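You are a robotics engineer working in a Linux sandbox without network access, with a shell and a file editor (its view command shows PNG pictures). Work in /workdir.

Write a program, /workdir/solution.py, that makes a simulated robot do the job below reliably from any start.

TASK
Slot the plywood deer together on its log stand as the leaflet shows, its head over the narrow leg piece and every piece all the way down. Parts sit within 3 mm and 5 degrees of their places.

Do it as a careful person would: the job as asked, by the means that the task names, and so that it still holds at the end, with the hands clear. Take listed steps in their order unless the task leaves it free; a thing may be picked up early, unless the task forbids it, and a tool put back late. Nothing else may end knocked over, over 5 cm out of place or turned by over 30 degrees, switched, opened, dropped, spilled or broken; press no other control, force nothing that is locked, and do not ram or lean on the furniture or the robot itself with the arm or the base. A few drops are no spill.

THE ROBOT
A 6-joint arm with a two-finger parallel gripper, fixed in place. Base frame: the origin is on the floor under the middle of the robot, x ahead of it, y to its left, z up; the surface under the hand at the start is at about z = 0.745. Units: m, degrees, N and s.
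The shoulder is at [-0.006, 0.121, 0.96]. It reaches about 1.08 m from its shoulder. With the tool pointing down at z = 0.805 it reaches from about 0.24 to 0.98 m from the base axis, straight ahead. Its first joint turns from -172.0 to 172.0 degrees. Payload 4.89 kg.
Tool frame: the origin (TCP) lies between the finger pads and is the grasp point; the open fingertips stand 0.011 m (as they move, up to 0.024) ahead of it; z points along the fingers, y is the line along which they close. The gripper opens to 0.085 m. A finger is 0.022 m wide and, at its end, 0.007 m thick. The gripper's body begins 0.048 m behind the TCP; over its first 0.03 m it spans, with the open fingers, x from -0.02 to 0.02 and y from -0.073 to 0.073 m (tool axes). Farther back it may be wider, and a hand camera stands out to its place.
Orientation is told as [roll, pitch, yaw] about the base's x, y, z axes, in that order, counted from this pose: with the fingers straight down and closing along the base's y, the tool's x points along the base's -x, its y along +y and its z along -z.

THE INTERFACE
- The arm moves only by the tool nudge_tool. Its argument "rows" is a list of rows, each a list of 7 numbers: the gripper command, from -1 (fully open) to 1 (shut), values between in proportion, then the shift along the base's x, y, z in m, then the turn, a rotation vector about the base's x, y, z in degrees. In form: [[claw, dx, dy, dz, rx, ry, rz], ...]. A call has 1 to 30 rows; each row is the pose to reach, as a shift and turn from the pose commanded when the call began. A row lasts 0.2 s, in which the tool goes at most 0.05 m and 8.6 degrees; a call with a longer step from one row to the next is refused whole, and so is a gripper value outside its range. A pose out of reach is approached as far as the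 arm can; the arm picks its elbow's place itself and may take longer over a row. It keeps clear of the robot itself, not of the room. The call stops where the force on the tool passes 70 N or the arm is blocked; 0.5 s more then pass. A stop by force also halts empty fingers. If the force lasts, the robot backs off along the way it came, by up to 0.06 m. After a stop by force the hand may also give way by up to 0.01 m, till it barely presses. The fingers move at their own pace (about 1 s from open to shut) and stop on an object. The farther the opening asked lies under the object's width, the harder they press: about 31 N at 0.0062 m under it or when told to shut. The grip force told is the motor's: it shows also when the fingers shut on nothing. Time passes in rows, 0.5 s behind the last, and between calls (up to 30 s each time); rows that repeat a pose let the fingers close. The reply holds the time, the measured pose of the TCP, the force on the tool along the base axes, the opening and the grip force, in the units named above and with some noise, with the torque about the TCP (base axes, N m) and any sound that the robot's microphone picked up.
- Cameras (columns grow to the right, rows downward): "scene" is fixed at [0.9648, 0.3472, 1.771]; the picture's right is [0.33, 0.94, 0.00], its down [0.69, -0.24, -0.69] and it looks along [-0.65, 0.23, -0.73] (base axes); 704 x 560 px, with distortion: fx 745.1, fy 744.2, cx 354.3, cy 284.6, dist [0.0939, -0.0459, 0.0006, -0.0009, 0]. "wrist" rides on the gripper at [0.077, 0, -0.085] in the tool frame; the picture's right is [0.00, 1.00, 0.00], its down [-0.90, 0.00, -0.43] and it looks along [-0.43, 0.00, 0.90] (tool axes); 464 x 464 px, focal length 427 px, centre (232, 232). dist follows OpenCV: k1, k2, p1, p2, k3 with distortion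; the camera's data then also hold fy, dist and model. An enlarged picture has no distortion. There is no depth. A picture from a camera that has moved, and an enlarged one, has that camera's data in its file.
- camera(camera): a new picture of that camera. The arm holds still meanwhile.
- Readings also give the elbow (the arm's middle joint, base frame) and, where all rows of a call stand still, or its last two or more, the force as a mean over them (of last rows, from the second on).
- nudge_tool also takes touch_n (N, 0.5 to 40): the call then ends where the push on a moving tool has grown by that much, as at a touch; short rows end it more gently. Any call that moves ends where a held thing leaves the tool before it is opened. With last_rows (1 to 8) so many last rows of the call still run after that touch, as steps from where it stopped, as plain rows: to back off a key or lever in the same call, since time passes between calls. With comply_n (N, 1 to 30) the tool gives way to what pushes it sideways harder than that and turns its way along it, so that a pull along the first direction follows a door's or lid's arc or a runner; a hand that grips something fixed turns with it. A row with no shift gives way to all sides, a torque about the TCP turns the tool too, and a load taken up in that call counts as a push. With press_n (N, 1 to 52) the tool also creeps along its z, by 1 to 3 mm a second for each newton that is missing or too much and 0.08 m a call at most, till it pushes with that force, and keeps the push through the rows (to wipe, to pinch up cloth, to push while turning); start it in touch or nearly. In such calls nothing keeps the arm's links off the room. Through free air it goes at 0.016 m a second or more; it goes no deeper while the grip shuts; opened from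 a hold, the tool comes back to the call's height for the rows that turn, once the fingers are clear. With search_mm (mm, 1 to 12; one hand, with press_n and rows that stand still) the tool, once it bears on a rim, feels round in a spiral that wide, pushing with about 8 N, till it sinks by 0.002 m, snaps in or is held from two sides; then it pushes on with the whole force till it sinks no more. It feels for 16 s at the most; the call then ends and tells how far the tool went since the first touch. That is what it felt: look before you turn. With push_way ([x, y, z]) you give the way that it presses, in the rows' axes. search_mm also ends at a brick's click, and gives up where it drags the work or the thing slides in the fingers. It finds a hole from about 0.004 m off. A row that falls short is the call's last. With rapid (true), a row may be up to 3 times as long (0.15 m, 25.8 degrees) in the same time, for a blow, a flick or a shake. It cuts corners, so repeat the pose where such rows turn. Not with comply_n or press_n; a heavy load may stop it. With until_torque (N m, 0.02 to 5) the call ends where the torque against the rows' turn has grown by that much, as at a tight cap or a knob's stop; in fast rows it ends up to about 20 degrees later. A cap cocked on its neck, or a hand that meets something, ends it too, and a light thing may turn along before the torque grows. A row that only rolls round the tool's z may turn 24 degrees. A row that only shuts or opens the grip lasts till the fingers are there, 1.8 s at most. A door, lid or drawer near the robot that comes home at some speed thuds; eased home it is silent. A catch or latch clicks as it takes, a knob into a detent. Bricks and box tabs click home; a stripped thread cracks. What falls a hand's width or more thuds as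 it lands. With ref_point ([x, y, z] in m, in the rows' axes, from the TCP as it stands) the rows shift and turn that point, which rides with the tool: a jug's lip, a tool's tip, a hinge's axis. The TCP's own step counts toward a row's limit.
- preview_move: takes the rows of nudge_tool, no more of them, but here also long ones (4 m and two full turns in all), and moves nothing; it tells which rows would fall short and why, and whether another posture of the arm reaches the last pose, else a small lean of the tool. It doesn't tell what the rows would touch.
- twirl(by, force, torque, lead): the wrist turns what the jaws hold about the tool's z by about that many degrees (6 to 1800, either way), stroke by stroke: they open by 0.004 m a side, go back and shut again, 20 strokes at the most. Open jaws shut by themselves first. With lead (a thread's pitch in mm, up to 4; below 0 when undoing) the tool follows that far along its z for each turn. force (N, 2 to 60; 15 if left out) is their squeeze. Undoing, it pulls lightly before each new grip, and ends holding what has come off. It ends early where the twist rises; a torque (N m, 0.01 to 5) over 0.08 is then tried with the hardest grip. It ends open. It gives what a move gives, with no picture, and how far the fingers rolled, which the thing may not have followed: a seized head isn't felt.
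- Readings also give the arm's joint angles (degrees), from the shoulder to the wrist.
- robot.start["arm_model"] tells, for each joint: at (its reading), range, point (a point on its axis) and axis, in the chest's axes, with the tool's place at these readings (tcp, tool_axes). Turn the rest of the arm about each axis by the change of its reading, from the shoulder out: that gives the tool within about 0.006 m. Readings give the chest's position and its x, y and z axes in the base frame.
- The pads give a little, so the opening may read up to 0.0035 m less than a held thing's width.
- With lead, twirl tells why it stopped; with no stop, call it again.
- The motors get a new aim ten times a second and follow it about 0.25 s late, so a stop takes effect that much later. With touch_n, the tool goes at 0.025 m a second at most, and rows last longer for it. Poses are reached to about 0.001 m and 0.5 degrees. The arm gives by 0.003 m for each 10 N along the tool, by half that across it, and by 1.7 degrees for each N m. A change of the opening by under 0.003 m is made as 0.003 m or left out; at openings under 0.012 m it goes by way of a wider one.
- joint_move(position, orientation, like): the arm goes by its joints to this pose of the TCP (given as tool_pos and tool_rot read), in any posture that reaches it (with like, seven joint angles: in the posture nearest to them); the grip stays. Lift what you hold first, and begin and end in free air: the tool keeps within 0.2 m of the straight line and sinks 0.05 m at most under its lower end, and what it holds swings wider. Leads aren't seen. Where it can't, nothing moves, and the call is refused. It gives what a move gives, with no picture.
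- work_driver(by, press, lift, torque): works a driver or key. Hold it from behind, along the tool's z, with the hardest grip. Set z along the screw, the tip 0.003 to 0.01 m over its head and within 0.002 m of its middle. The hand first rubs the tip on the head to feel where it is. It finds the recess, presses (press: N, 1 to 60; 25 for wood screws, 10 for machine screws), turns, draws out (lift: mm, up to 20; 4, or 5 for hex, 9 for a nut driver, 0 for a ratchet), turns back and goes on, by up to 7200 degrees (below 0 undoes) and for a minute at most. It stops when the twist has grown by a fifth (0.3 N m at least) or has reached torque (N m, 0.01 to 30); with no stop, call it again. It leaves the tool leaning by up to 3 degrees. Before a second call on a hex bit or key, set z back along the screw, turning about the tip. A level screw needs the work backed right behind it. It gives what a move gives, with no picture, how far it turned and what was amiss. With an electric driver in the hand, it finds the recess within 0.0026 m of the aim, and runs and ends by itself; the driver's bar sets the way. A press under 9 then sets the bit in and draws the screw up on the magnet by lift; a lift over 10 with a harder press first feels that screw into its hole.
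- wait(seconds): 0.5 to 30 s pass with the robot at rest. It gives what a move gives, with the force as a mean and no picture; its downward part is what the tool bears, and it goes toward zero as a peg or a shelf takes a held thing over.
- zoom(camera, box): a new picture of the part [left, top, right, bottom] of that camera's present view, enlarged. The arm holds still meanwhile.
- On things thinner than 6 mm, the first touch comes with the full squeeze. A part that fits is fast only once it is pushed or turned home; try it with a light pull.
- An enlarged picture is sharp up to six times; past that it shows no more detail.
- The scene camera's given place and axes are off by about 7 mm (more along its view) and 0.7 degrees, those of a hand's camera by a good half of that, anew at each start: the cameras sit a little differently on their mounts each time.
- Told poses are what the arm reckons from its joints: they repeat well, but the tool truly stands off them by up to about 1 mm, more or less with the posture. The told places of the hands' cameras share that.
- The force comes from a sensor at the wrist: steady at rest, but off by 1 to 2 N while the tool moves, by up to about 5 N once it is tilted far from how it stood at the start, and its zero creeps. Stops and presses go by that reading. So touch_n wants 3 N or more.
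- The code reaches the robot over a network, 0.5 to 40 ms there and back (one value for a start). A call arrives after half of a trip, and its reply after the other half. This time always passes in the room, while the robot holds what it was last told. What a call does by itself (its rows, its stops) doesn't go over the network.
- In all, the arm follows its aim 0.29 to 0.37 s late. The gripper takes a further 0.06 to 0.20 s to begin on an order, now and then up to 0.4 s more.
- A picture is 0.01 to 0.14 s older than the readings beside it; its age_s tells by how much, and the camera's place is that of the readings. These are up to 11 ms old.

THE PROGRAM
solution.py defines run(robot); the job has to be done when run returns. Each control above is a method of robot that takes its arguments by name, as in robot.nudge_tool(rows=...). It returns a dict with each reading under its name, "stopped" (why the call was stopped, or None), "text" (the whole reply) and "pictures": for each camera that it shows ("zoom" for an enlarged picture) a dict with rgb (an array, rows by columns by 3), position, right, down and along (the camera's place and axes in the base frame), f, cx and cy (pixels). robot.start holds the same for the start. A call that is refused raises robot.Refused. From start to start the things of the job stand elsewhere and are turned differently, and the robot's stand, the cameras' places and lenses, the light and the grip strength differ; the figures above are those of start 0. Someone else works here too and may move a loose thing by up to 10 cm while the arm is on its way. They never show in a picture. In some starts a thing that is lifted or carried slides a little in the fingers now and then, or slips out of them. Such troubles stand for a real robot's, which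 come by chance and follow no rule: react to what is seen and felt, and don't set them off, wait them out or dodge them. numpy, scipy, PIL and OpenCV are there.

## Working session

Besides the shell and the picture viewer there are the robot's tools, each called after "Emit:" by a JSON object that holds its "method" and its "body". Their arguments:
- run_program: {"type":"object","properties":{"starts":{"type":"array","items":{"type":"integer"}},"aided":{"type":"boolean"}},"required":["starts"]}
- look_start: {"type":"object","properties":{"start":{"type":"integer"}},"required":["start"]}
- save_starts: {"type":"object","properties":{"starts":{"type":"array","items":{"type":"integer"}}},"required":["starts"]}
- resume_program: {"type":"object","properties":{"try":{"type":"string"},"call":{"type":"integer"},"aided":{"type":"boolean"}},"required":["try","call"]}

Start 0 reads:
time: 0.0
tool_pos: [0.343, 0.3075, 1.0868]
tool_rot: [0.0, 0.0, 0.0]
ft_force: [0.0, 0.0, 0.0]
wrist_torque: [0.0, 0.0, 0.0]
finger_gap: 0.0853
grip_force: 0.0
joint angles: [28.6, -12.7, 0.0, 109.4, 96.7, 90.0, 28.6]
elbow: [-0.025, -0.039, 1.375]
chest position: [0.0, -0.0001, 0.96]
chest axes: [[1.0, 0.0, 0.0], [0.0, 1.0, 0.0], [0.0, 0.0, 1.0]]
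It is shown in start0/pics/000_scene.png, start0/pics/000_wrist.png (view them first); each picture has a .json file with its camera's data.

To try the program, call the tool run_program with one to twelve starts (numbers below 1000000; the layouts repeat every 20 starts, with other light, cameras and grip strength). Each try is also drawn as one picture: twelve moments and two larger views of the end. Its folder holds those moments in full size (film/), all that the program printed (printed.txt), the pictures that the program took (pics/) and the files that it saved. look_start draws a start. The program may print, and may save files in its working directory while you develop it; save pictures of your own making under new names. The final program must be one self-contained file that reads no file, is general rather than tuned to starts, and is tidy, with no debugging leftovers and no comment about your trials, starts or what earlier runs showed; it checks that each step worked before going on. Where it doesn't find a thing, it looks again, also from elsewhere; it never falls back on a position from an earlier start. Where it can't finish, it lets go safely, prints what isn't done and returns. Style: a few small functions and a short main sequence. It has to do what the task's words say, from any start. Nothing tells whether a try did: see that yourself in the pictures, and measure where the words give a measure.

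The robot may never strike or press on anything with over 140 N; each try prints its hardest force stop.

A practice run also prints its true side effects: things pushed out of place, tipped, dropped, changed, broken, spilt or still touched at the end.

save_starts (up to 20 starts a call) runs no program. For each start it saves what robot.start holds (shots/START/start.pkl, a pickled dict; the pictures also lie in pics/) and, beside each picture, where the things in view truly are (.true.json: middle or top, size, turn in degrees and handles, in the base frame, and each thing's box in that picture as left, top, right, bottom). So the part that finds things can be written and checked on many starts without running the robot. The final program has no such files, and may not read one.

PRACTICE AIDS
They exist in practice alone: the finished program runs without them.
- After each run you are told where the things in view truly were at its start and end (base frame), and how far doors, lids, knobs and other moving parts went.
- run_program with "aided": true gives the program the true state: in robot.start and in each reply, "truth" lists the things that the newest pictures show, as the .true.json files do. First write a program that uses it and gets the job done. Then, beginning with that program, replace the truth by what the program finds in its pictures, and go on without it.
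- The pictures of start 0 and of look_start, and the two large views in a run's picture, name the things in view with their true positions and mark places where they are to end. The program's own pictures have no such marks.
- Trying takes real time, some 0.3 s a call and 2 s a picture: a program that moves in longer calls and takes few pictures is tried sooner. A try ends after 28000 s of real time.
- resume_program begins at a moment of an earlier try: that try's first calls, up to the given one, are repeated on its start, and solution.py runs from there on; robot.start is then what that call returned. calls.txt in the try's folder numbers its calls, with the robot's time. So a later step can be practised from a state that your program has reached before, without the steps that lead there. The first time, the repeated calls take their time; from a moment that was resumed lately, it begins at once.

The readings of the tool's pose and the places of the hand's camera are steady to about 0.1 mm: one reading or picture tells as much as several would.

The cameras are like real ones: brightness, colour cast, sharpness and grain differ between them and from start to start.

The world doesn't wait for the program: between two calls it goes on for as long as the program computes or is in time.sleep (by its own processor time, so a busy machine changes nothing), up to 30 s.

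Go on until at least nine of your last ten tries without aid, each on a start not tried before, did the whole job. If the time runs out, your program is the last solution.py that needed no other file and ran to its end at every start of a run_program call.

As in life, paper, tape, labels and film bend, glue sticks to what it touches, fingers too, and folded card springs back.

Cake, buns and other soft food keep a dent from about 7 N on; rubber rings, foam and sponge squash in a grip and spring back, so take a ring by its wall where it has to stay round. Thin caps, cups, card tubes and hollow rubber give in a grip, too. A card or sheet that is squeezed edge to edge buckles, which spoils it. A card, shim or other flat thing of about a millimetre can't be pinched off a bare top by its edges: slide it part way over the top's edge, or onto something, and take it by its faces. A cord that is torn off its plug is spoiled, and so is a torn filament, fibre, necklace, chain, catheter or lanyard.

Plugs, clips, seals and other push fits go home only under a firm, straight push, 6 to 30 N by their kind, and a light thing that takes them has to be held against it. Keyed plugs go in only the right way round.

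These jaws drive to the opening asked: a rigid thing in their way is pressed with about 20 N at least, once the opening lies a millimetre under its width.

```bash
cd /workdir; ls -laR . | head -50; cat start0/pics/*.json; nproc; free -g; python3 -c "import cv2, scipy, numpy; print(cv2.__version__, scipy.__version__, numpy.__version__)"
```

```text
.:
total 16
drwxr-xr-x  4 agent agent 4096 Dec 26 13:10 .
drwxr-xr-x 22 root  root  4096 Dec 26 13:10 ..
drwxr-xr-x  2 agent agent 4096 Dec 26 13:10 pics
drwxr-xr-x  3 agent agent 4096 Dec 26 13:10 start0

./pics:
total 8
drwxr-xr-x 2 agent agent 4096 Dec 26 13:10 .
drwxr-xr-x 4 agent agent 4096 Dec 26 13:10 ..

./start0:
total 12
drwxr-xr-x 3 agent agent 4096 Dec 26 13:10 .
drwxr-xr-x 4 agent agent 4096 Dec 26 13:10 ..
drwxr-xr-x 2 agent agent 4096 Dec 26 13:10 pics

./start0/pics:
total 904
drwxr-xr-x 2 agent agent   4096 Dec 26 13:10 .
drwxr-xr-x 3 agent agent   4096 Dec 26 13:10 ..
-rw-r--r-- 1 agent agent    275 Jan  1  1970 000_scene.json
-rw-r--r-- 1 agent agent 663722 Jan  1  1970 000_scene.png
-rw-r--r-- 1 agent agent    190 Jan  1  1970 000_wrist.json
-rw-r--r-- 1 agent agent 241404 Jan  1  1970 000_wrist.png
{"position": [0.9648, 0.3472, 1.771], "right": [0.3317, 0.9434, 0.0], "down": [0.6857, -0.2411, -0.6868], "along": [-0.6479, 0.2278, -0.7268], "f": 745.1, "cx": 354.3, "cy": 284.6, "fy": 744.2, "dist": [0.0939, -0.0459, 0.0006, -0.0009, 0], "model": "radial", "age_s": 0.054}{"position": [0.2659, 0.3064, 1.1714], "right": [-0.001, 1.0, -0.0002], "down": [0.9028, 0.001, 0.43], "along": [0.43, 0.0002, -0.9028], "f": 427.4, "cx": 232.0, "cy": 232.0, "age_s": 0.024}2
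               total        used        free      shared  buff/cache   available
Mem:               3           0           3           0           0           3
Swap:              0           0           0
4.12.0 1.16.1 2.3.5
```

View /workdir/start0/pics/000_scene.png

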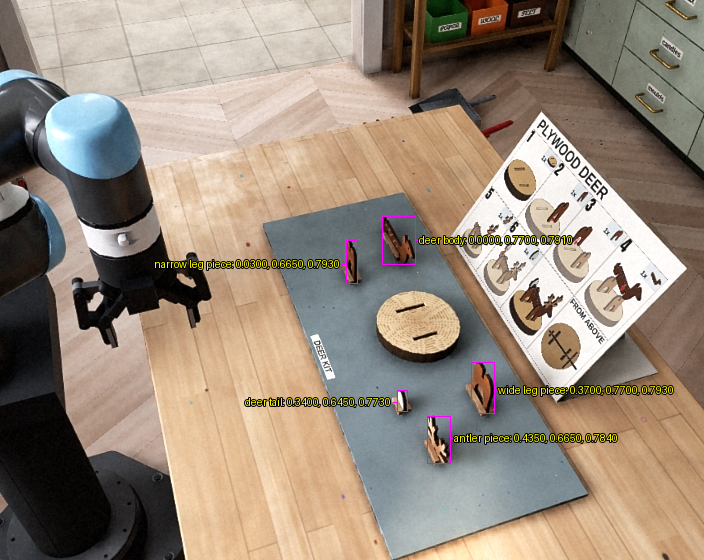

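View /workdir/start0/pics/000_wrist.png

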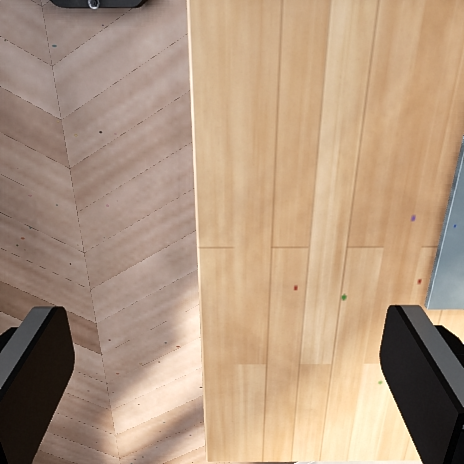

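Emit:
{"method": "save_starts", "body": {"starts": [0,1,2,3,4,5,6,7,8,9,10,11,12,13,14,15,16,17,18,19]}}

```text
shots/0: start.pkl, pics/000_scene.true.json, pics/000_wrist.true.json
shots/1: start.pkl, pics/000_scene.true.json, pics/000_wrist.true.json
shots/2: start.pkl, pics/000_scene.true.json, pics/000_wrist.true.json
shots/3: start.pkl, pics/000_scene.true.json, pics/000_wrist.true.json
shots/4: start.pkl, pics/000_scene.true.json, pics/000_wrist.true.json
shots/5: start.pkl, pics/000_scene.true.json, pics/000_wrist.true.json
shots/6: start.pkl, pics/000_scene.true.json, pics/000_wrist.true.json
shots/7: start.pkl, pics/000_scene.true.json, pics/000_wrist.true.json
shots/8: start.pkl, pics/000_scene.true.json, pics/000_wrist.true.json
shots/9: start.pkl, pics/000_scene.true.json, pics/000_wrist.true.json
shots/10: start.pkl, pics/000_scene.true.json, pics/000_wrist.true.json
shots/11: start.pkl, pics/000_scene.true.json, pics/000_wrist.true.json
shots/12: start.pkl, pics/000_scene.true.json, pics/000_wrist.true.json
shots/13: start.pkl, pics/000_scene.true.json, pics/000_wrist.true.json
shots/14: start.pkl, pics/000_scene.true.json, pics/000_wrist.true.json
shots/15: start.pkl, pics/000_scene.true.json, pics/000_wrist.true.json
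shots/16: start.pkl, pics/000_scene.true.json, pics/000_wrist.true.json
shots/17: start.pkl, pics/000_scene.true.json, pics/000_wrist.true.json
shots/18: start.pkl, pics/000_scene.true.json, pics/000_wrist.true.json
shots/19: start.pkl, pics/000_scene.true.json, pics/000_wrist.true.json
```

Emit:
{"method": "look_start", "body": {"start": 1}}

```text
time: 0.0
tool_pos: [-0.0888, 0.4881, 0.9992]
tool_rot: [0.0, 0.0, 0.0]
ft_force: [0.0, 0.0, 0.0]
wrist_torque: [0.0, 0.0, 0.0]
finger_gap: 0.0852
grip_force: 0.1
joint angles: [91.7, 3.7, 0.0, 107.7, 111.3, 90.0, 91.7]
elbow: [0.0522, 0.0271, 1.3838]
chest position: [-0.0, -0.0001, 0.96]
chest axes: [[1.0, -0.0002, 0.0], [0.0002, 1.0, 0.0], [0.0, 0.0, 1.0]]
pictures: runs/002_start1/pics/000_scene.png, runs/002_start1/pics/000_wrist.png
```

```bash
cd /workdir; ls shots/0 shots/0/pics; cat shots/0/pics/000_scene.true.json; echo; cat shots/0/pics/000_wrist.true.json; python3 -c "
import pickle
d=pickle.load(open('shots/0/start.pkl','rb'))
for k,v in d.items():
    if k=='pictures':
        for c,p in v.items(): print(c,{a:(b if a!='rgb' else b.shape) for a,b in p.items()})
    else: print(k,v)
"
python3 -c "
from PIL import Image
for j in range(2):
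  W=Image.new('RGB',(704*3,560*3))
  for i in range(9):
    W.paste(Image.open(f'shots/{j*9+i+1}/pics/000_scene.png'),((i%3)*704,(i//3)*560))
  W.save(f'/tmp/m{j}.png')
"
```

```text
shots/0:
pics
start.pkl

shots/0/pics:
000_scene.json
000_scene.png
000_scene.true.json
000_wrist.json
000_wrist.png
000_wrist.true.json
{"time_s": 0.0, "things": [{"name": "narrow leg piece", "centre": [0.03, 0.665, 0.793], "size": [0.044, 0.006, 0.078], "yaw": 0.0, "tilt": 0, "foot_top_z": [0.754, 0.832], "box": [346, 240, 357, 283]}, {"name": "wide leg piece", "centre": [0.37, 0.77, 0.793], "size": [0.058, 0.006, 0.078], "yaw": 0.0, "tilt": 0, "foot_top_z": [0.754, 0.832], "box": [471, 362, 494, 413]}, {"name": "deer body", "centre": [0.0, 0.77, 0.791], "size": [0.159, 0.006, 0.075], "yaw": 0.0, "tilt": 0, "foot_top_z": [0.754, 0.829], "box": [382, 216, 415, 264]}, {"name": "antler piece", "centre": [0.435, 0.665, 0.784], "size": [0.072, 0.006, 0.06], "yaw": 0.0, "tilt": 0, "foot_top_z": [0.754, 0.814], "box": [427, 416, 450, 463]}, {"name": "deer tail", "centre": [0.34, 0.645, 0.773], "size": [0.026, 0.006, 0.039], "yaw": 0.0, "tilt": 0, "foot_top_z": [0.754, 0.793], "box": [397, 390, 407, 411]}]}
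{"time_s": 0.0, "things": [{"name": "narrow leg piece", "centre": [0.03, 0.665, 0.793], "size": [0.044, 0.006, 0.078], "yaw": 0.0, "tilt": 0, "foot_top_z": [0.754, 0.832]}, {"name": "wide leg piece", "centre": [0.37, 0.77, 0.793], "size": [0.058, 0.006, 0.078], "yaw": 0.0, "tilt": 0, "foot_top_z": [0.754, 0.832]}, {"name": "deer body", "centre": [0.0, 0.77, 0.791], "size": [0.159, 0.006, 0.075], "yaw": 0.0, "tilt": 0, "foot_top_z": [0.754, 0.829]}, {"name": "antler piece", "centre": [0.435, 0.665, 0.784], "size": [0.072, 0.006, 0.06], "yaw": 0.0, "tilt": 0, "foot_top_z": [0.754, 0.814]}, {"name": "deer tail", "centre": [0.34, 0.645, 0.773], "size": [0.026, 0.006, 0.039], "yaw": 0.0, "tilt": 0, "foot_top_z": [0.754, 0.793]}]}stopped None
text time: 0.0
tool_pos: [0.343, 0.3075, 1.0868]
tool_rot: [0.0, 0.0, 0.0]
ft_force: [0.0, 0.0, 0.0]
wrist_torque: [0.0, 0.0, 0.0]
finger_gap: 0.0853
grip_force: 0.0
joint angles: [28.6, -12.7, 0.0, 109.4, 96.7, 90.0, 28.6]
elbow: [-0.025, -0.039, 1.375]
chest position: [0.0, -0.0001, 0.96]
chest axes: [[1.0, 0.0, 0.0], [0.0, 1.0, 0.0], [0.0, 0.0, 1.0]]
time 0.0
tool_pos [0.343, 0.3075, 1.0868]
tool_rot [0.0, 0.0, 0.0]
ft_force [0.0, 0.0, 0.0]
wrist_torque [0.0, 0.0, 0.0]
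finger_gap 0.0853
grip_force 0.0
joint angles [28.6, -12.7, 0.0, 109.4, 96.7, 90.0, 28.6]
elbow [-0.025, -0.039, 1.375]
chest position [0.0, -0.0001, 0.96]
chest axes [[1.0, 0.0, 0.0], [0.0, 1.0, 0.0], [0.0, 0.0, 1.0]]
scene {'position': array([0.9648, 0.3472, 1.771 ]), 'right': array([0.3317, 0.9434, 0.    ]), 'down': array([ 0.6857, -0.2411, -0.6868]), 'along': array([-0.6479,  0.2278, -0.7268]), 'f': 745.1, 'cx': 354.3, 'cy': 284.6, 'fy': 744.2, 'dist': array([ 0.0939, -0.0459,  0.0006, -0.0009,  0.    ]), 'model': 'radial', 'age_s': 0.054, 'rgb': (560, 704, 3)}
wrist {'position': array([0.2659, 0.3064, 1.1714]), 'right': array([-1.e-03,  1.e+00, -2.e-04]), 'down': array([0.9028, 0.001 , 0.43  ]), 'along': array([ 4.300e-01,  2.000e-04, -9.028e-01]), 'f': 427.4, 'cx': 232.0, 'cy': 232.0, 'age_s': 0.024, 'rgb': (464, 464, 3)}
arm_model {'at': [28.64, -12.71, 0.0, 109.41, 96.69, 89.99, 28.61], 'range': [[-170.0, 170.0], [-95.0, 112.0], [0.0, 0.0], [2.0, 164.0], [-66.0, 273.0], [-170.0, 170.0], [-175.0, 175.0]], 'point': [[0.06, 0.0, 0.0], [-0.0061, 0.1211, 0.0], [-0.0061, 0.1211, 0.0], [-0.0255, -0.0387, 0.4146], [0.3163, 0.1479, 0.3689], [0.2554, 0.2594, 0.3689], [0.3431, 0.3073, 0.2689]], 'axis': [[0.0, 0.0, 1.0], [-0.4792, 0.8777, 0.0], [0.0, 0.0, 0.0], [-0.4792, 0.8777, 0.0], [0.4792, -0.8777, 0.0], [-0.8777, -0.4792, 0.0], [-0.0001, 0.0002, -1.0]], 'slides': [False, False, False, False, False, False, False], 'tcp': [0.3431, 0.3073, 0.1268], 'tool_axes': [[-1.0, -0.0004, 0.0001], [-0.0004, 1.0, 0.0002], [-0.0001, 0.0002, -1.0]]}
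```

View /workdir/runs/002_start1/pics/000_scene.png

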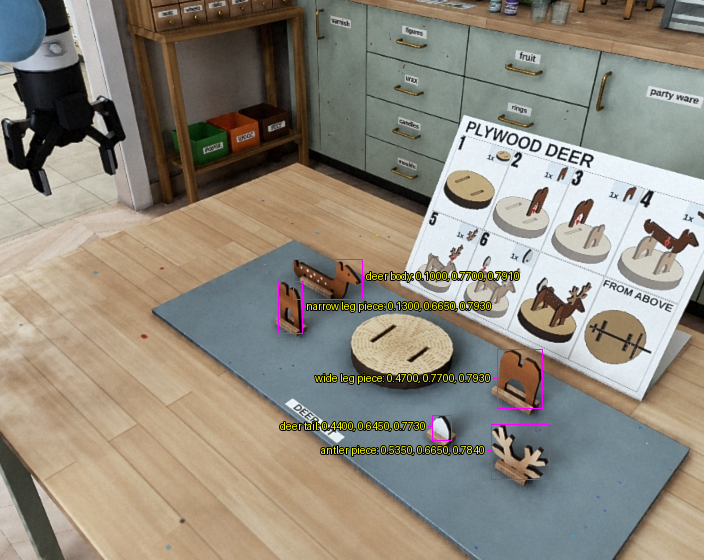

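View /tmp/m0.png

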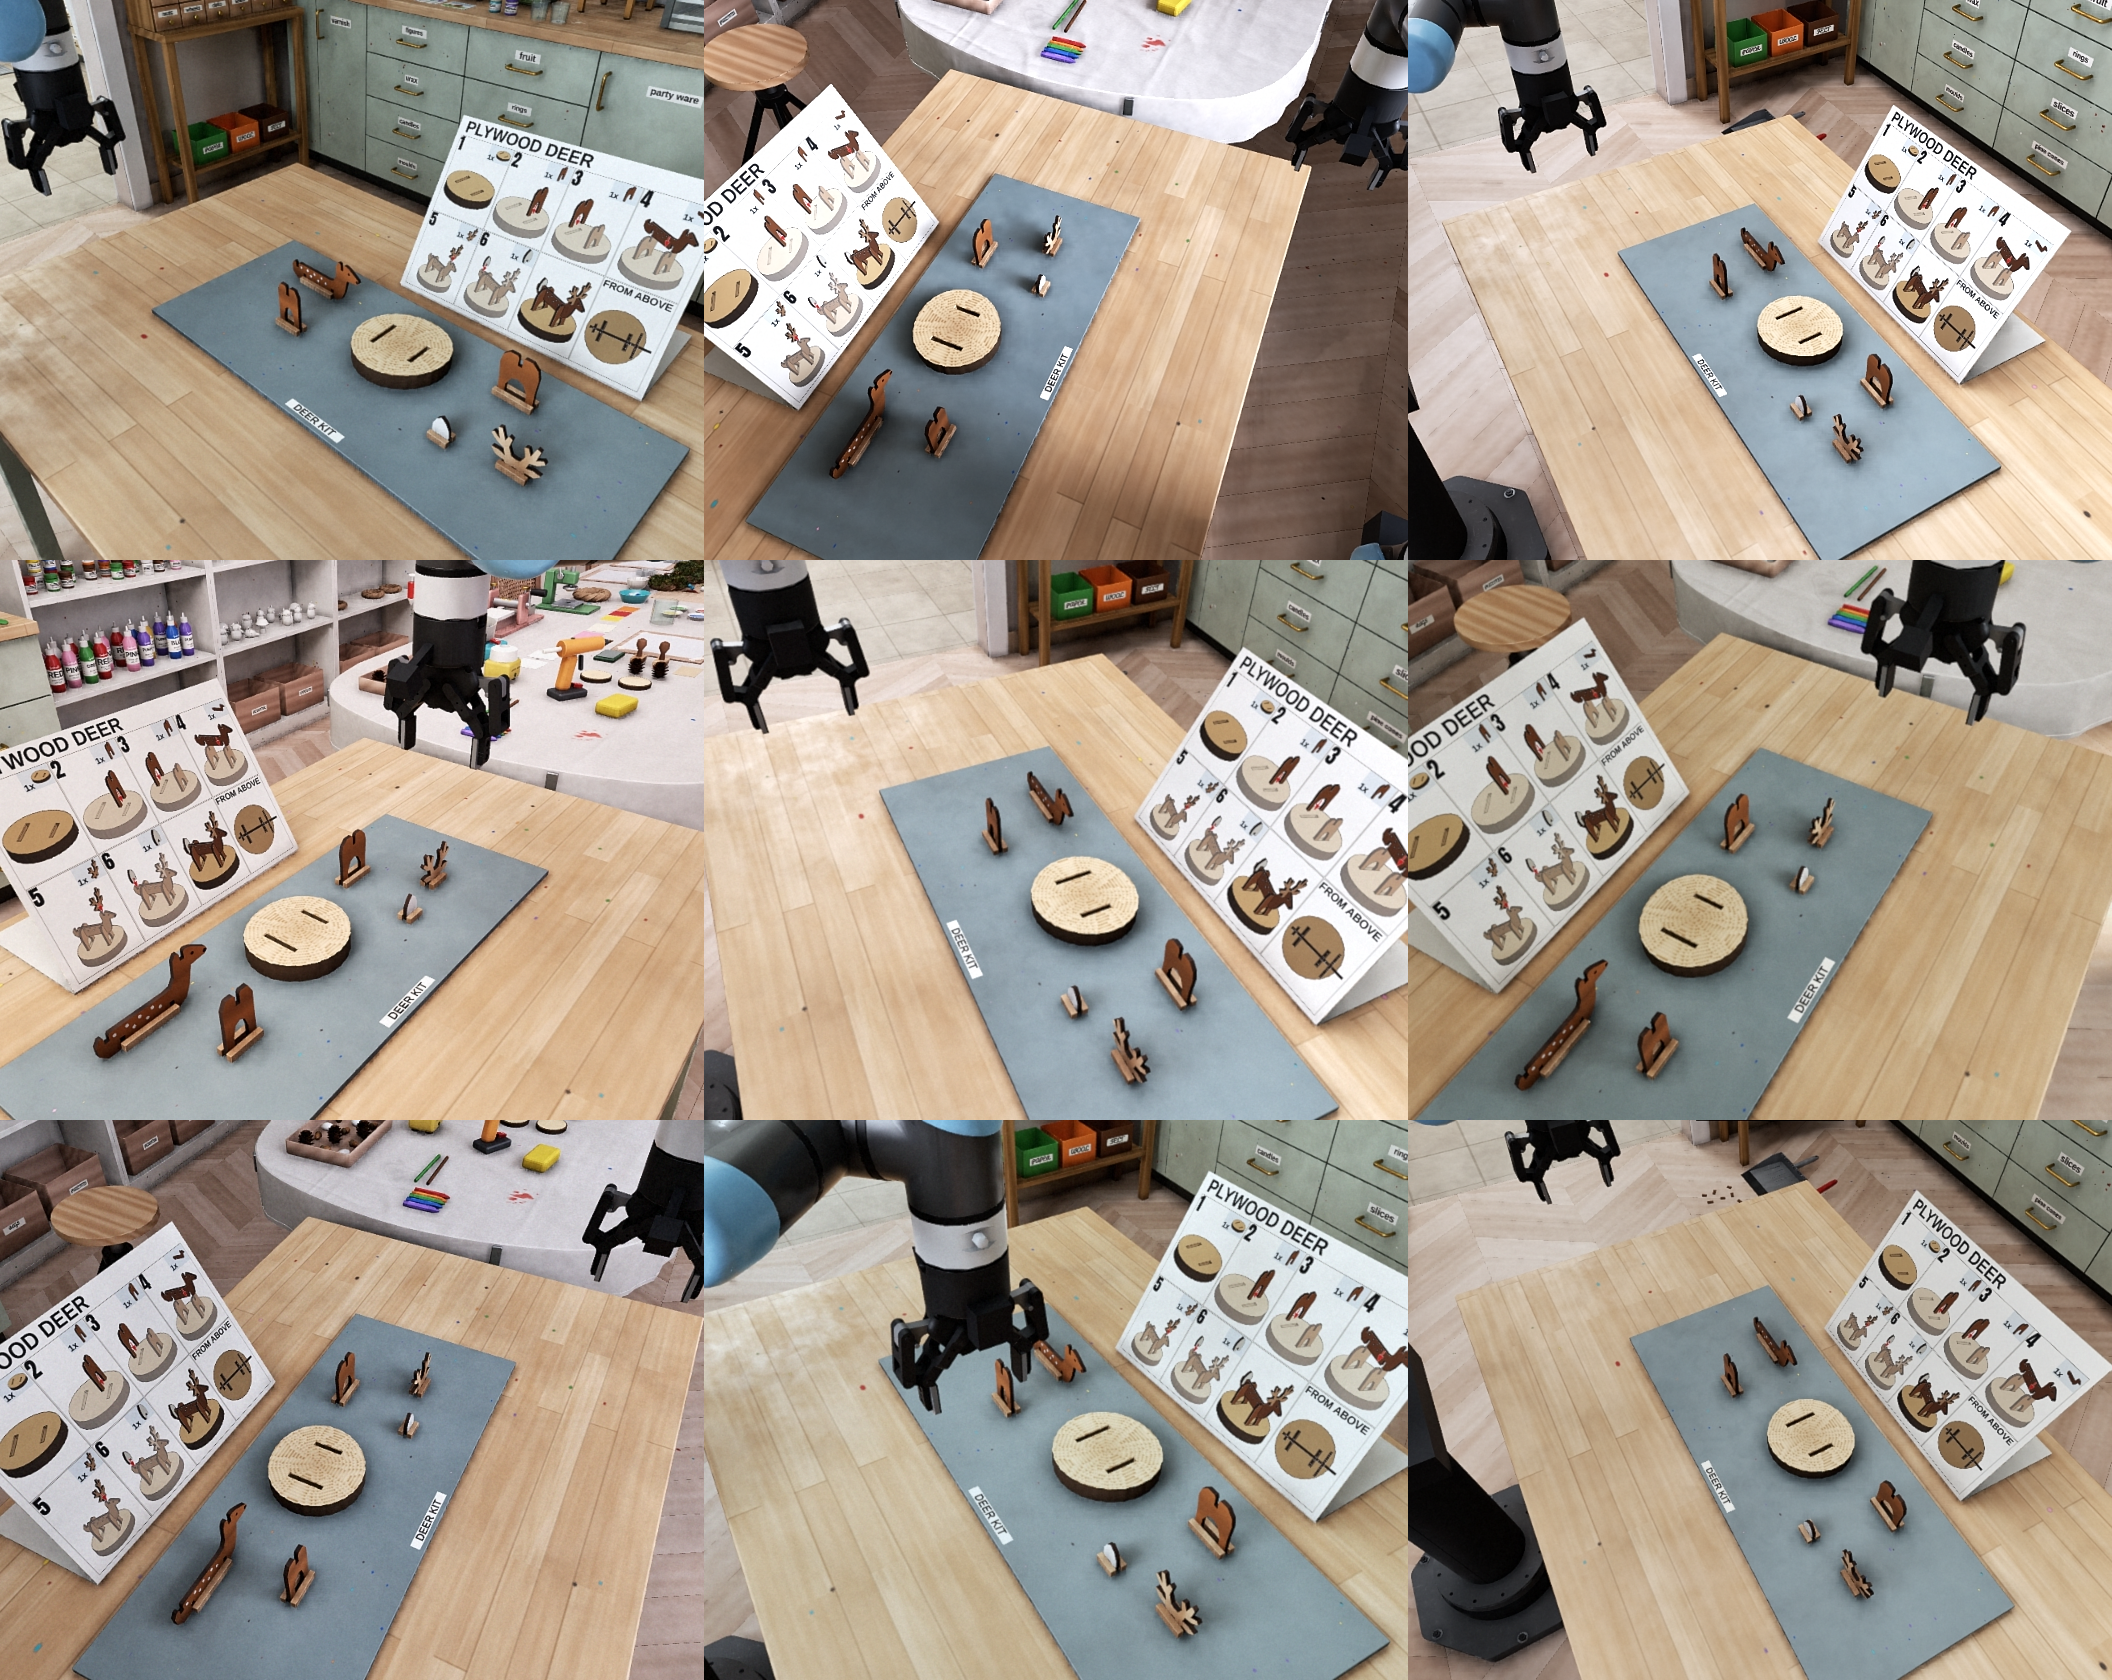

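```bash
cd /workdir; python3 -c "
import json,pickle
for s in range(20):
    t=json.load(open(f'shots/{s}/pics/000_scene.true.json'))
    d=pickle.load(open(f'shots/{s}/start.pkl','rb'))
    print(s,d['tool_pos'],d['tool_rot'],d['chest position'],d['pictures']['scene']['position'],d['pictures']['scene']['f'],d['pictures']['wrist']['f'],d['pictures']['wrist']['rgb'].shape, d['pictures']['wrist'].get('dist'))
    for x in t['things']: print('    ',x['name'],x['centre'],x['size'],x['yaw'],x['tilt'])
"
```

```text
0 [0.343, 0.3075, 1.0868] [0.0, 0.0, 0.0] [0.0, -0.0001, 0.96] [0.9648 0.3472 1.771 ] 745.1 427.4 (464, 464, 3) None
     narrow leg piece [0.03, 0.665, 0.793] [0.044, 0.006, 0.078] 0.0 0
     wide leg piece [0.37, 0.77, 0.793] [0.058, 0.006, 0.078] 0.0 0
     deer body [0.0, 0.77, 0.791] [0.159, 0.006, 0.075] 0.0 0
     antler piece [0.435, 0.665, 0.784] [0.072, 0.006, 0.06] 0.0 0
     deer tail [0.34, 0.645, 0.773] [0.026, 0.006, 0.039] 0.0 0
1 [-0.0888, 0.4881, 0.9992] [0.0, 0.0, 0.0] [-0.0, -0.0001, 0.96] [0.7602 0.1479 1.3856] 648.2 427.4 (464, 464, 3) None
     narrow leg piece [0.13, 0.665, 0.793] [0.044, 0.006, 0.078] 0.0 0
     wide leg piece [0.47, 0.77, 0.793] [0.058, 0.006, 0.078] 0.0 0
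     deer body [0.1, 0.77, 0.791] [0.159, 0.006, 0.075] 0.0 0
     antler piece [0.535, 0.665, 0.784] [0.072, 0.006, 0.06] 0.0 0
     deer tail [0.44, 0.645, 0.773] [0.026, 0.006, 0.039] 0.0 0
2 [0.4643, 0.3215, 1.0623] [0.1, 0.0, 0.0] [-0.0, 0.0, 0.9599] [-0.2543  0.4017  1.6502] 633.5 427.4 (464, 464, 3) None
     narrow leg piece [0.03, 0.715, 0.793] [0.044, 0.006, 0.078] 0.0 0
     wide leg piece [0.37, 0.82, 0.793] [0.058, 0.006, 0.078] 0.0 0
     deer body [0.0, 0.82, 0.791] [0.159, 0.006, 0.075] 0.0 0
     antler piece [0.435, 0.715, 0.784] [0.072, 0.006, 0.06] 0.0 0
     deer tail [0.34, 0.695, 0.773] [0.026, 0.006, 0.039] 0.0 0
3 [0.1071, 0.4481, 1.079] [-0.1, 0.0, -0.1] [-0.0, 0.0, 0.9599] [1.0772 0.2312 1.7086] 745.1 427.4 (464, 464, 3) None
     narrow leg piece [0.18, 0.665, 0.793] [0.044, 0.006, 0.078] 0.0 0
     wide leg piece [0.52, 0.77, 0.793] [0.058, 0.006, 0.078] 0.0 0
     deer body [0.15, 0.77, 0.791] [0.159, 0.006, 0.075] 0.0 0
     antler piece [0.585, 0.665, 0.784] [0.072, 0.006, 0.06] 0.0 0
     deer tail [0.49, 0.645, 0.773] [0.026, 0.006, 0.039] 0.0 0
4 [0.313, 0.5433, 1.0339] [0.0, 0.0, 0.0] [0.0001, 0.0001, 0.9599] [-0.3266  0.1731  1.3532] 694.8 427.4 (464, 464, 3) None
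     narrow leg piece [0.03, 0.615, 0.793] [0.044, 0.006, 0.078] 0.0 0
     wide leg piece [0.37, 0.72, 0.793] [0.058, 0.006, 0.078] 0.0 0
     deer body [0.0, 0.72, 0.791] [0.159, 0.006, 0.075] 0.0 0
     antler piece [0.435, 0.615, 0.784] [0.072, 0.006, 0.06] 0.0 0
     deer tail [0.34, 0.595, 0.773] [0.026, 0.006, 0.039] 0.0 0
     slotted log stand [0.2, 0.679, 0.767] [0.146, 0.142, 0.026] 0.0 0
     deer kit board [0.2, 0.645, 0.754] [0.74, 0.31, 0.019] 0.0 0
5 [0.1411, 0.4518, 1.0462] [0.1, 0.0, -0.1] [-0.0001, 0.0001, 0.96] [0.8603 0.412  1.4666] 685.8 427.4 (464, 464, 3) None
     narrow leg piece [0.13, 0.665, 0.793] [0.044, 0.006, 0.078] 0.0 0
     wide leg piece [0.47, 0.77, 0.793] [0.058, 0.006, 0.078] 0.0 0
     deer body [0.1, 0.77, 0.791] [0.159, 0.006, 0.075] 0.0 0
     antler piece [0.535, 0.665, 0.784] [0.072, 0.006, 0.06] 0.0 0
     deer tail [0.44, 0.645, 0.773] [0.026, 0.006, 0.039] 0.0 0
     deer kit board [0.3, 0.695, 0.754] [0.74, 0.31, 0.019] 0.0 0
     slotted log stand [0.3, 0.729, 0.767] [0.146, 0.142, 0.026] 0.0 0
6 [0.3567, 0.5236, 1.1066] [0.0, 0.0, 0.0] [0.0001, 0.0001, 0.96] [-0.2341  0.3699  1.5407] 719.3 427.4 (464, 464, 3) None
     narrow leg piece [0.03, 0.665, 0.793] [0.044, 0.006, 0.078] 0.0 0
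     wide leg piece [0.37, 0.77, 0.793] [0.058, 0.006, 0.078] 0.0 0
     deer body [0.0, 0.77, 0.791] [0.159, 0.006, 0.075] 0.0 0
     antler piece [0.435, 0.665, 0.784] [0.072, 0.006, 0.06] 0.0 0
     deer tail [0.34, 0.645, 0.773] [0.026, 0.006, 0.039] 0.0 0
     deer kit board [0.2, 0.695, 0.754] [0.74, 0.31, 0.019] 0.0 0
     slotted log stand [0.2, 0.729, 0.767] [0.146, 0.142, 0.026] 0.0 0
7 [0.5283, 0.3503, 1.0872] [0.0, -0.1, 0.0] [0.0001, 0.0002, 0.9599] [-0.1604  0.3577  1.5197] 655.2 427.4 (464, 464, 3) None
     narrow leg piece [0.18, 0.615, 0.793] [0.044, 0.006, 0.078] 0.0 0
     wide leg piece [0.52, 0.72, 0.793] [0.058, 0.006, 0.078] 0.0 0
     deer body [0.15, 0.72, 0.791] [0.159, 0.006, 0.075] 0.0 0
     antler piece [0.585, 0.615, 0.784] [0.072, 0.006, 0.06] 0.0 0
     deer tail [0.49, 0.595, 0.773] [0.026, 0.006, 0.039] 0.0 0
8 [0.3449, 0.4861, 1.0154] [-0.1, 0.1, 0.0] [0.0, -0.0, 0.96] [0.8193 0.2953 1.4569] 705.9 427.4 (464, 464, 3) None
     narrow leg piece [0.13, 0.615, 0.793] [0.044, 0.006, 0.078] 0.0 0
     wide leg piece [0.47, 0.72, 0.793] [0.058, 0.006, 0.078] 0.0 0
     deer body [0.1, 0.72, 0.791] [0.159, 0.006, 0.075] 0.0 0
     antler piece [0.535, 0.615, 0.784] [0.072, 0.006, 0.06] 0.0 0
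     deer tail [0.44, 0.595, 0.773] [0.026, 0.006, 0.039] 0.0 0
     deer kit board [0.3, 0.645, 0.754] [0.74, 0.31, 0.019] 0.0 0
     slotted log stand [0.3, 0.679, 0.767] [0.146, 0.142, 0.026] 0.0 0
9 [0.0015, 0.4863, 1.0696] [0.0, 0.0, 0.0] [0.0001, 0.0001, 0.9598] [0.7902 0.3784 1.6004] 565.9 427.4 (464, 464, 3) None
     narrow leg piece [0.23, 0.615, 0.793] [0.044, 0.006, 0.078] 0.0 0
     wide leg piece [0.57, 0.72, 0.793] [0.058, 0.006, 0.078] 0.0 0
     deer body [0.2, 0.72, 0.791] [0.159, 0.006, 0.075] 0.0 0
     antler piece [0.635, 0.615, 0.784] [0.072, 0.006, 0.06] 0.0 0
     deer tail [0.54, 0.595, 0.773] [0.026, 0.006, 0.039] 0.0 0
10 [0.4048, 0.2495, 1.0058] [0.0, 0.0, 0.0] [-0.0001, 0.0001, 0.96] [0.7394 0.1388 1.4984] 745.1 427.4 (464, 464, 3) None
     narrow leg piece [0.13, 0.615, 0.793] [0.044, 0.006, 0.078] 0.0 0
     wide leg piece [0.47, 0.72, 0.793] [0.058, 0.006, 0.078] 0.0 0
     deer body [0.1, 0.72, 0.791] [0.159, 0.006, 0.075] 0.0 0
     antler piece [0.535, 0.615, 0.784] [0.072, 0.006, 0.06] 0.0 0
     deer tail [0.44, 0.595, 0.773] [0.026, 0.006, 0.039] 0.0 0
11 [0.5934, 0.1566, 1.0732] [0.0, 0.0, 0.0] [-0.0001, 0.0, 0.9599] [-0.1567  0.2276  1.6194] 745.1 427.4 (464, 464, 3) None
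     narrow leg piece [0.18, 0.615, 0.793] [0.044, 0.006, 0.078] 0.0 0
     wide leg piece [0.52, 0.72, 0.793] [0.058, 0.006, 0.078] 0.0 0
     deer body [0.15, 0.72, 0.791] [0.159, 0.006, 0.075] 0.0 0
     antler piece [0.585, 0.615, 0.784] [0.072, 0.006, 0.06] 0.0 0
     deer tail [0.49, 0.595, 0.773] [0.026, 0.006, 0.039] 0.0 0
12 [0.4283, 0.2234, 1.0633] [0.0, 0.0, 0.0] [-0.0001, 0.0001, 0.9602] [-0.4184  0.3557  1.3682] 621.0 427.4 (464, 464, 3) None
     narrow leg piece [0.13, 0.615, 0.793] [0.044, 0.006, 0.078] 0.0 0
     wide leg piece [0.47, 0.72, 0.793] [0.058, 0.006, 0.078] 0.0 0
     deer body [0.1, 0.72, 0.791] [0.159, 0.006, 0.075] 0.0 0
     antler piece [0.535, 0.615, 0.784] [0.072, 0.006, 0.06] 0.0 0
     deer tail [0.44, 0.595, 0.773] [0.026, 0.006, 0.039] 0.0 0
13 [0.3359, 0.2937, 1.0066] [0.0, 0.0, 0.0] [0.0, -0.0, 0.96] [-0.2416  0.298   1.5272] 650.8 427.4 (464, 464, 3) None
     narrow leg piece [0.08, 0.665, 0.793] [0.044, 0.006, 0.078] 0.0 0
     wide leg piece [0.42, 0.77, 0.793] [0.058, 0.006, 0.078] 0.0 0
     deer body [0.05, 0.77, 0.791] [0.159, 0.006, 0.075] 0.0 0
     antler piece [0.485, 0.665, 0.784] [0.072, 0.006, 0.06] 0.0 0
     deer tail [0.39, 0.645, 0.773] [0.026, 0.006, 0.039] 0.0 0
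14 [0.2248, 0.445, 1.0076] [0.0, 0.0, 0.0] [-0.0, -0.0, 0.9602] [ 0.993  -0.1096  1.4888] 745.1 427.4 (464, 464, 3) None
     narrow leg piece [0.13, 0.615, 0.793] [0.044, 0.006, 0.078] 0.0 0
     wide leg piece [0.47, 0.72, 0.793] [0.058, 0.006, 0.078] 0.0 0
     deer body [0.1, 0.72, 0.791] [0.159, 0.006, 0.075] 0.0 0
     antler piece [0.535, 0.615, 0.784] [0.072, 0.006, 0.06] 0.0 0
     deer tail [0.44, 0.595, 0.773] [0.026, 0.006, 0.039] 0.0 0
     deer kit board [0.3, 0.645, 0.754] [0.74, 0.31, 0.019] 0.0 0
     slotted log stand [0.3, 0.679, 0.767] [0.146, 0.142, 0.026] 0.0 0
15 [0.4806, 0.3064, 1.069] [0.0, 0.1, 0.0] [0.0001, 0.0, 0.96] [0.7728 0.3106 1.5543] 745.1 427.4 (464, 464, 3) None
     narrow leg piece [0.13, 0.715, 0.793] [0.044, 0.006, 0.078] 0.0 0
     wide leg piece [0.47, 0.82, 0.793] [0.058, 0.006, 0.078] 0.0 0
     deer body [0.1, 0.82, 0.791] [0.159, 0.006, 0.075] 0.0 0
     antler piece [0.535, 0.715, 0.784] [0.072, 0.006, 0.06] 0.0 0
     deer tail [0.44, 0.695, 0.773] [0.026, 0.006, 0.039] 0.0 0
16 [0.1506, 0.5641, 1.0654] [0.0, 0.0, -0.1] [0.0, -0.0001, 0.9599] [0.8704 0.3205 1.5083] 677.1 427.4 (464, 464, 3) None
     narrow leg piece [0.23, 0.615, 0.793] [0.044, 0.006, 0.078] 0.0 0
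     wide leg piece [0.57, 0.72, 0.793] [0.058, 0.006, 0.078] 0.0 0
     deer body [0.2, 0.72, 0.791] [0.159, 0.006, 0.075] 0.0 0
     antler piece [0.635, 0.615, 0.784] [0.072, 0.006, 0.06] 0.0 0
     deer tail [0.54, 0.595, 0.773] [0.026, 0.006, 0.039] 0.0 0
     slotted log stand [0.4, 0.679, 0.767] [0.146, 0.142, 0.026] 0.0 0
     deer kit board [0.4, 0.645, 0.754] [0.74, 0.31, 0.019] 0.0 0
17 [0.0743, 0.5654, 1.0159] [0.0, 0.1, 0.0] [-0.0, 0.0001, 0.9599] [0.9771 0.4308 1.3926] 693.7 427.4 (464, 464, 3) None
     narrow leg piece [0.18, 0.615, 0.793] [0.044, 0.006, 0.078] 0.0 0
     wide leg piece [0.52, 0.72, 0.793] [0.058, 0.006, 0.078] 0.0 0
     deer body [0.15, 0.72, 0.791] [0.159, 0.006, 0.075] 0.0 0
     antler piece [0.585, 0.615, 0.784] [0.072, 0.006, 0.06] 0.0 0
     deer tail [0.49, 0.595, 0.773] [0.026, 0.006, 0.039] 0.0 0
     slotted log stand [0.35, 0.679, 0.767] [0.146, 0.142, 0.026] 0.0 0
     deer kit board [0.35, 0.645, 0.754] [0.74, 0.31, 0.019] 0.0 0
18 [0.4399, 0.2111, 1.0504] [0.0, 0.0, 0.0] [-0.0001, -0.0, 0.9599] [0.78   0.1234 1.4906] 745.1 427.4 (464, 464, 3) None
     narrow leg piece [0.13, 0.615, 0.793] [0.044, 0.006, 0.078] 0.0 0
     wide leg piece [0.47, 0.72, 0.793] [0.058, 0.006, 0.078] 0.0 0
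     deer body [0.1, 0.72, 0.791] [0.159, 0.006, 0.075] 0.0 0
     antler piece [0.535, 0.615, 0.784] [0.072, 0.006, 0.06] 0.0 0
     deer tail [0.44, 0.595, 0.773] [0.026, 0.006, 0.039] 0.0 0
19 [0.3924, 0.3904, 1.0257] [0.0, 0.0, 0.0] [-0.0, -0.0, 0.96] [0.9111 0.5679 1.4401] 670.4 427.4 (464, 464, 3) None
     narrow leg piece [0.13, 0.715, 0.793] [0.044, 0.006, 0.078] 0.0 0
     wide leg piece [0.47, 0.82, 0.793] [0.058, 0.006, 0.078] 0.0 0
     deer body [0.1, 0.82, 0.791] [0.159, 0.006, 0.075] 0.0 0
     antler piece [0.535, 0.715, 0.784] [0.072, 0.006, 0.06] 0.0 0
     deer tail [0.44, 0.695, 0.773] [0.026, 0.006, 0.039] 0.0 0
```

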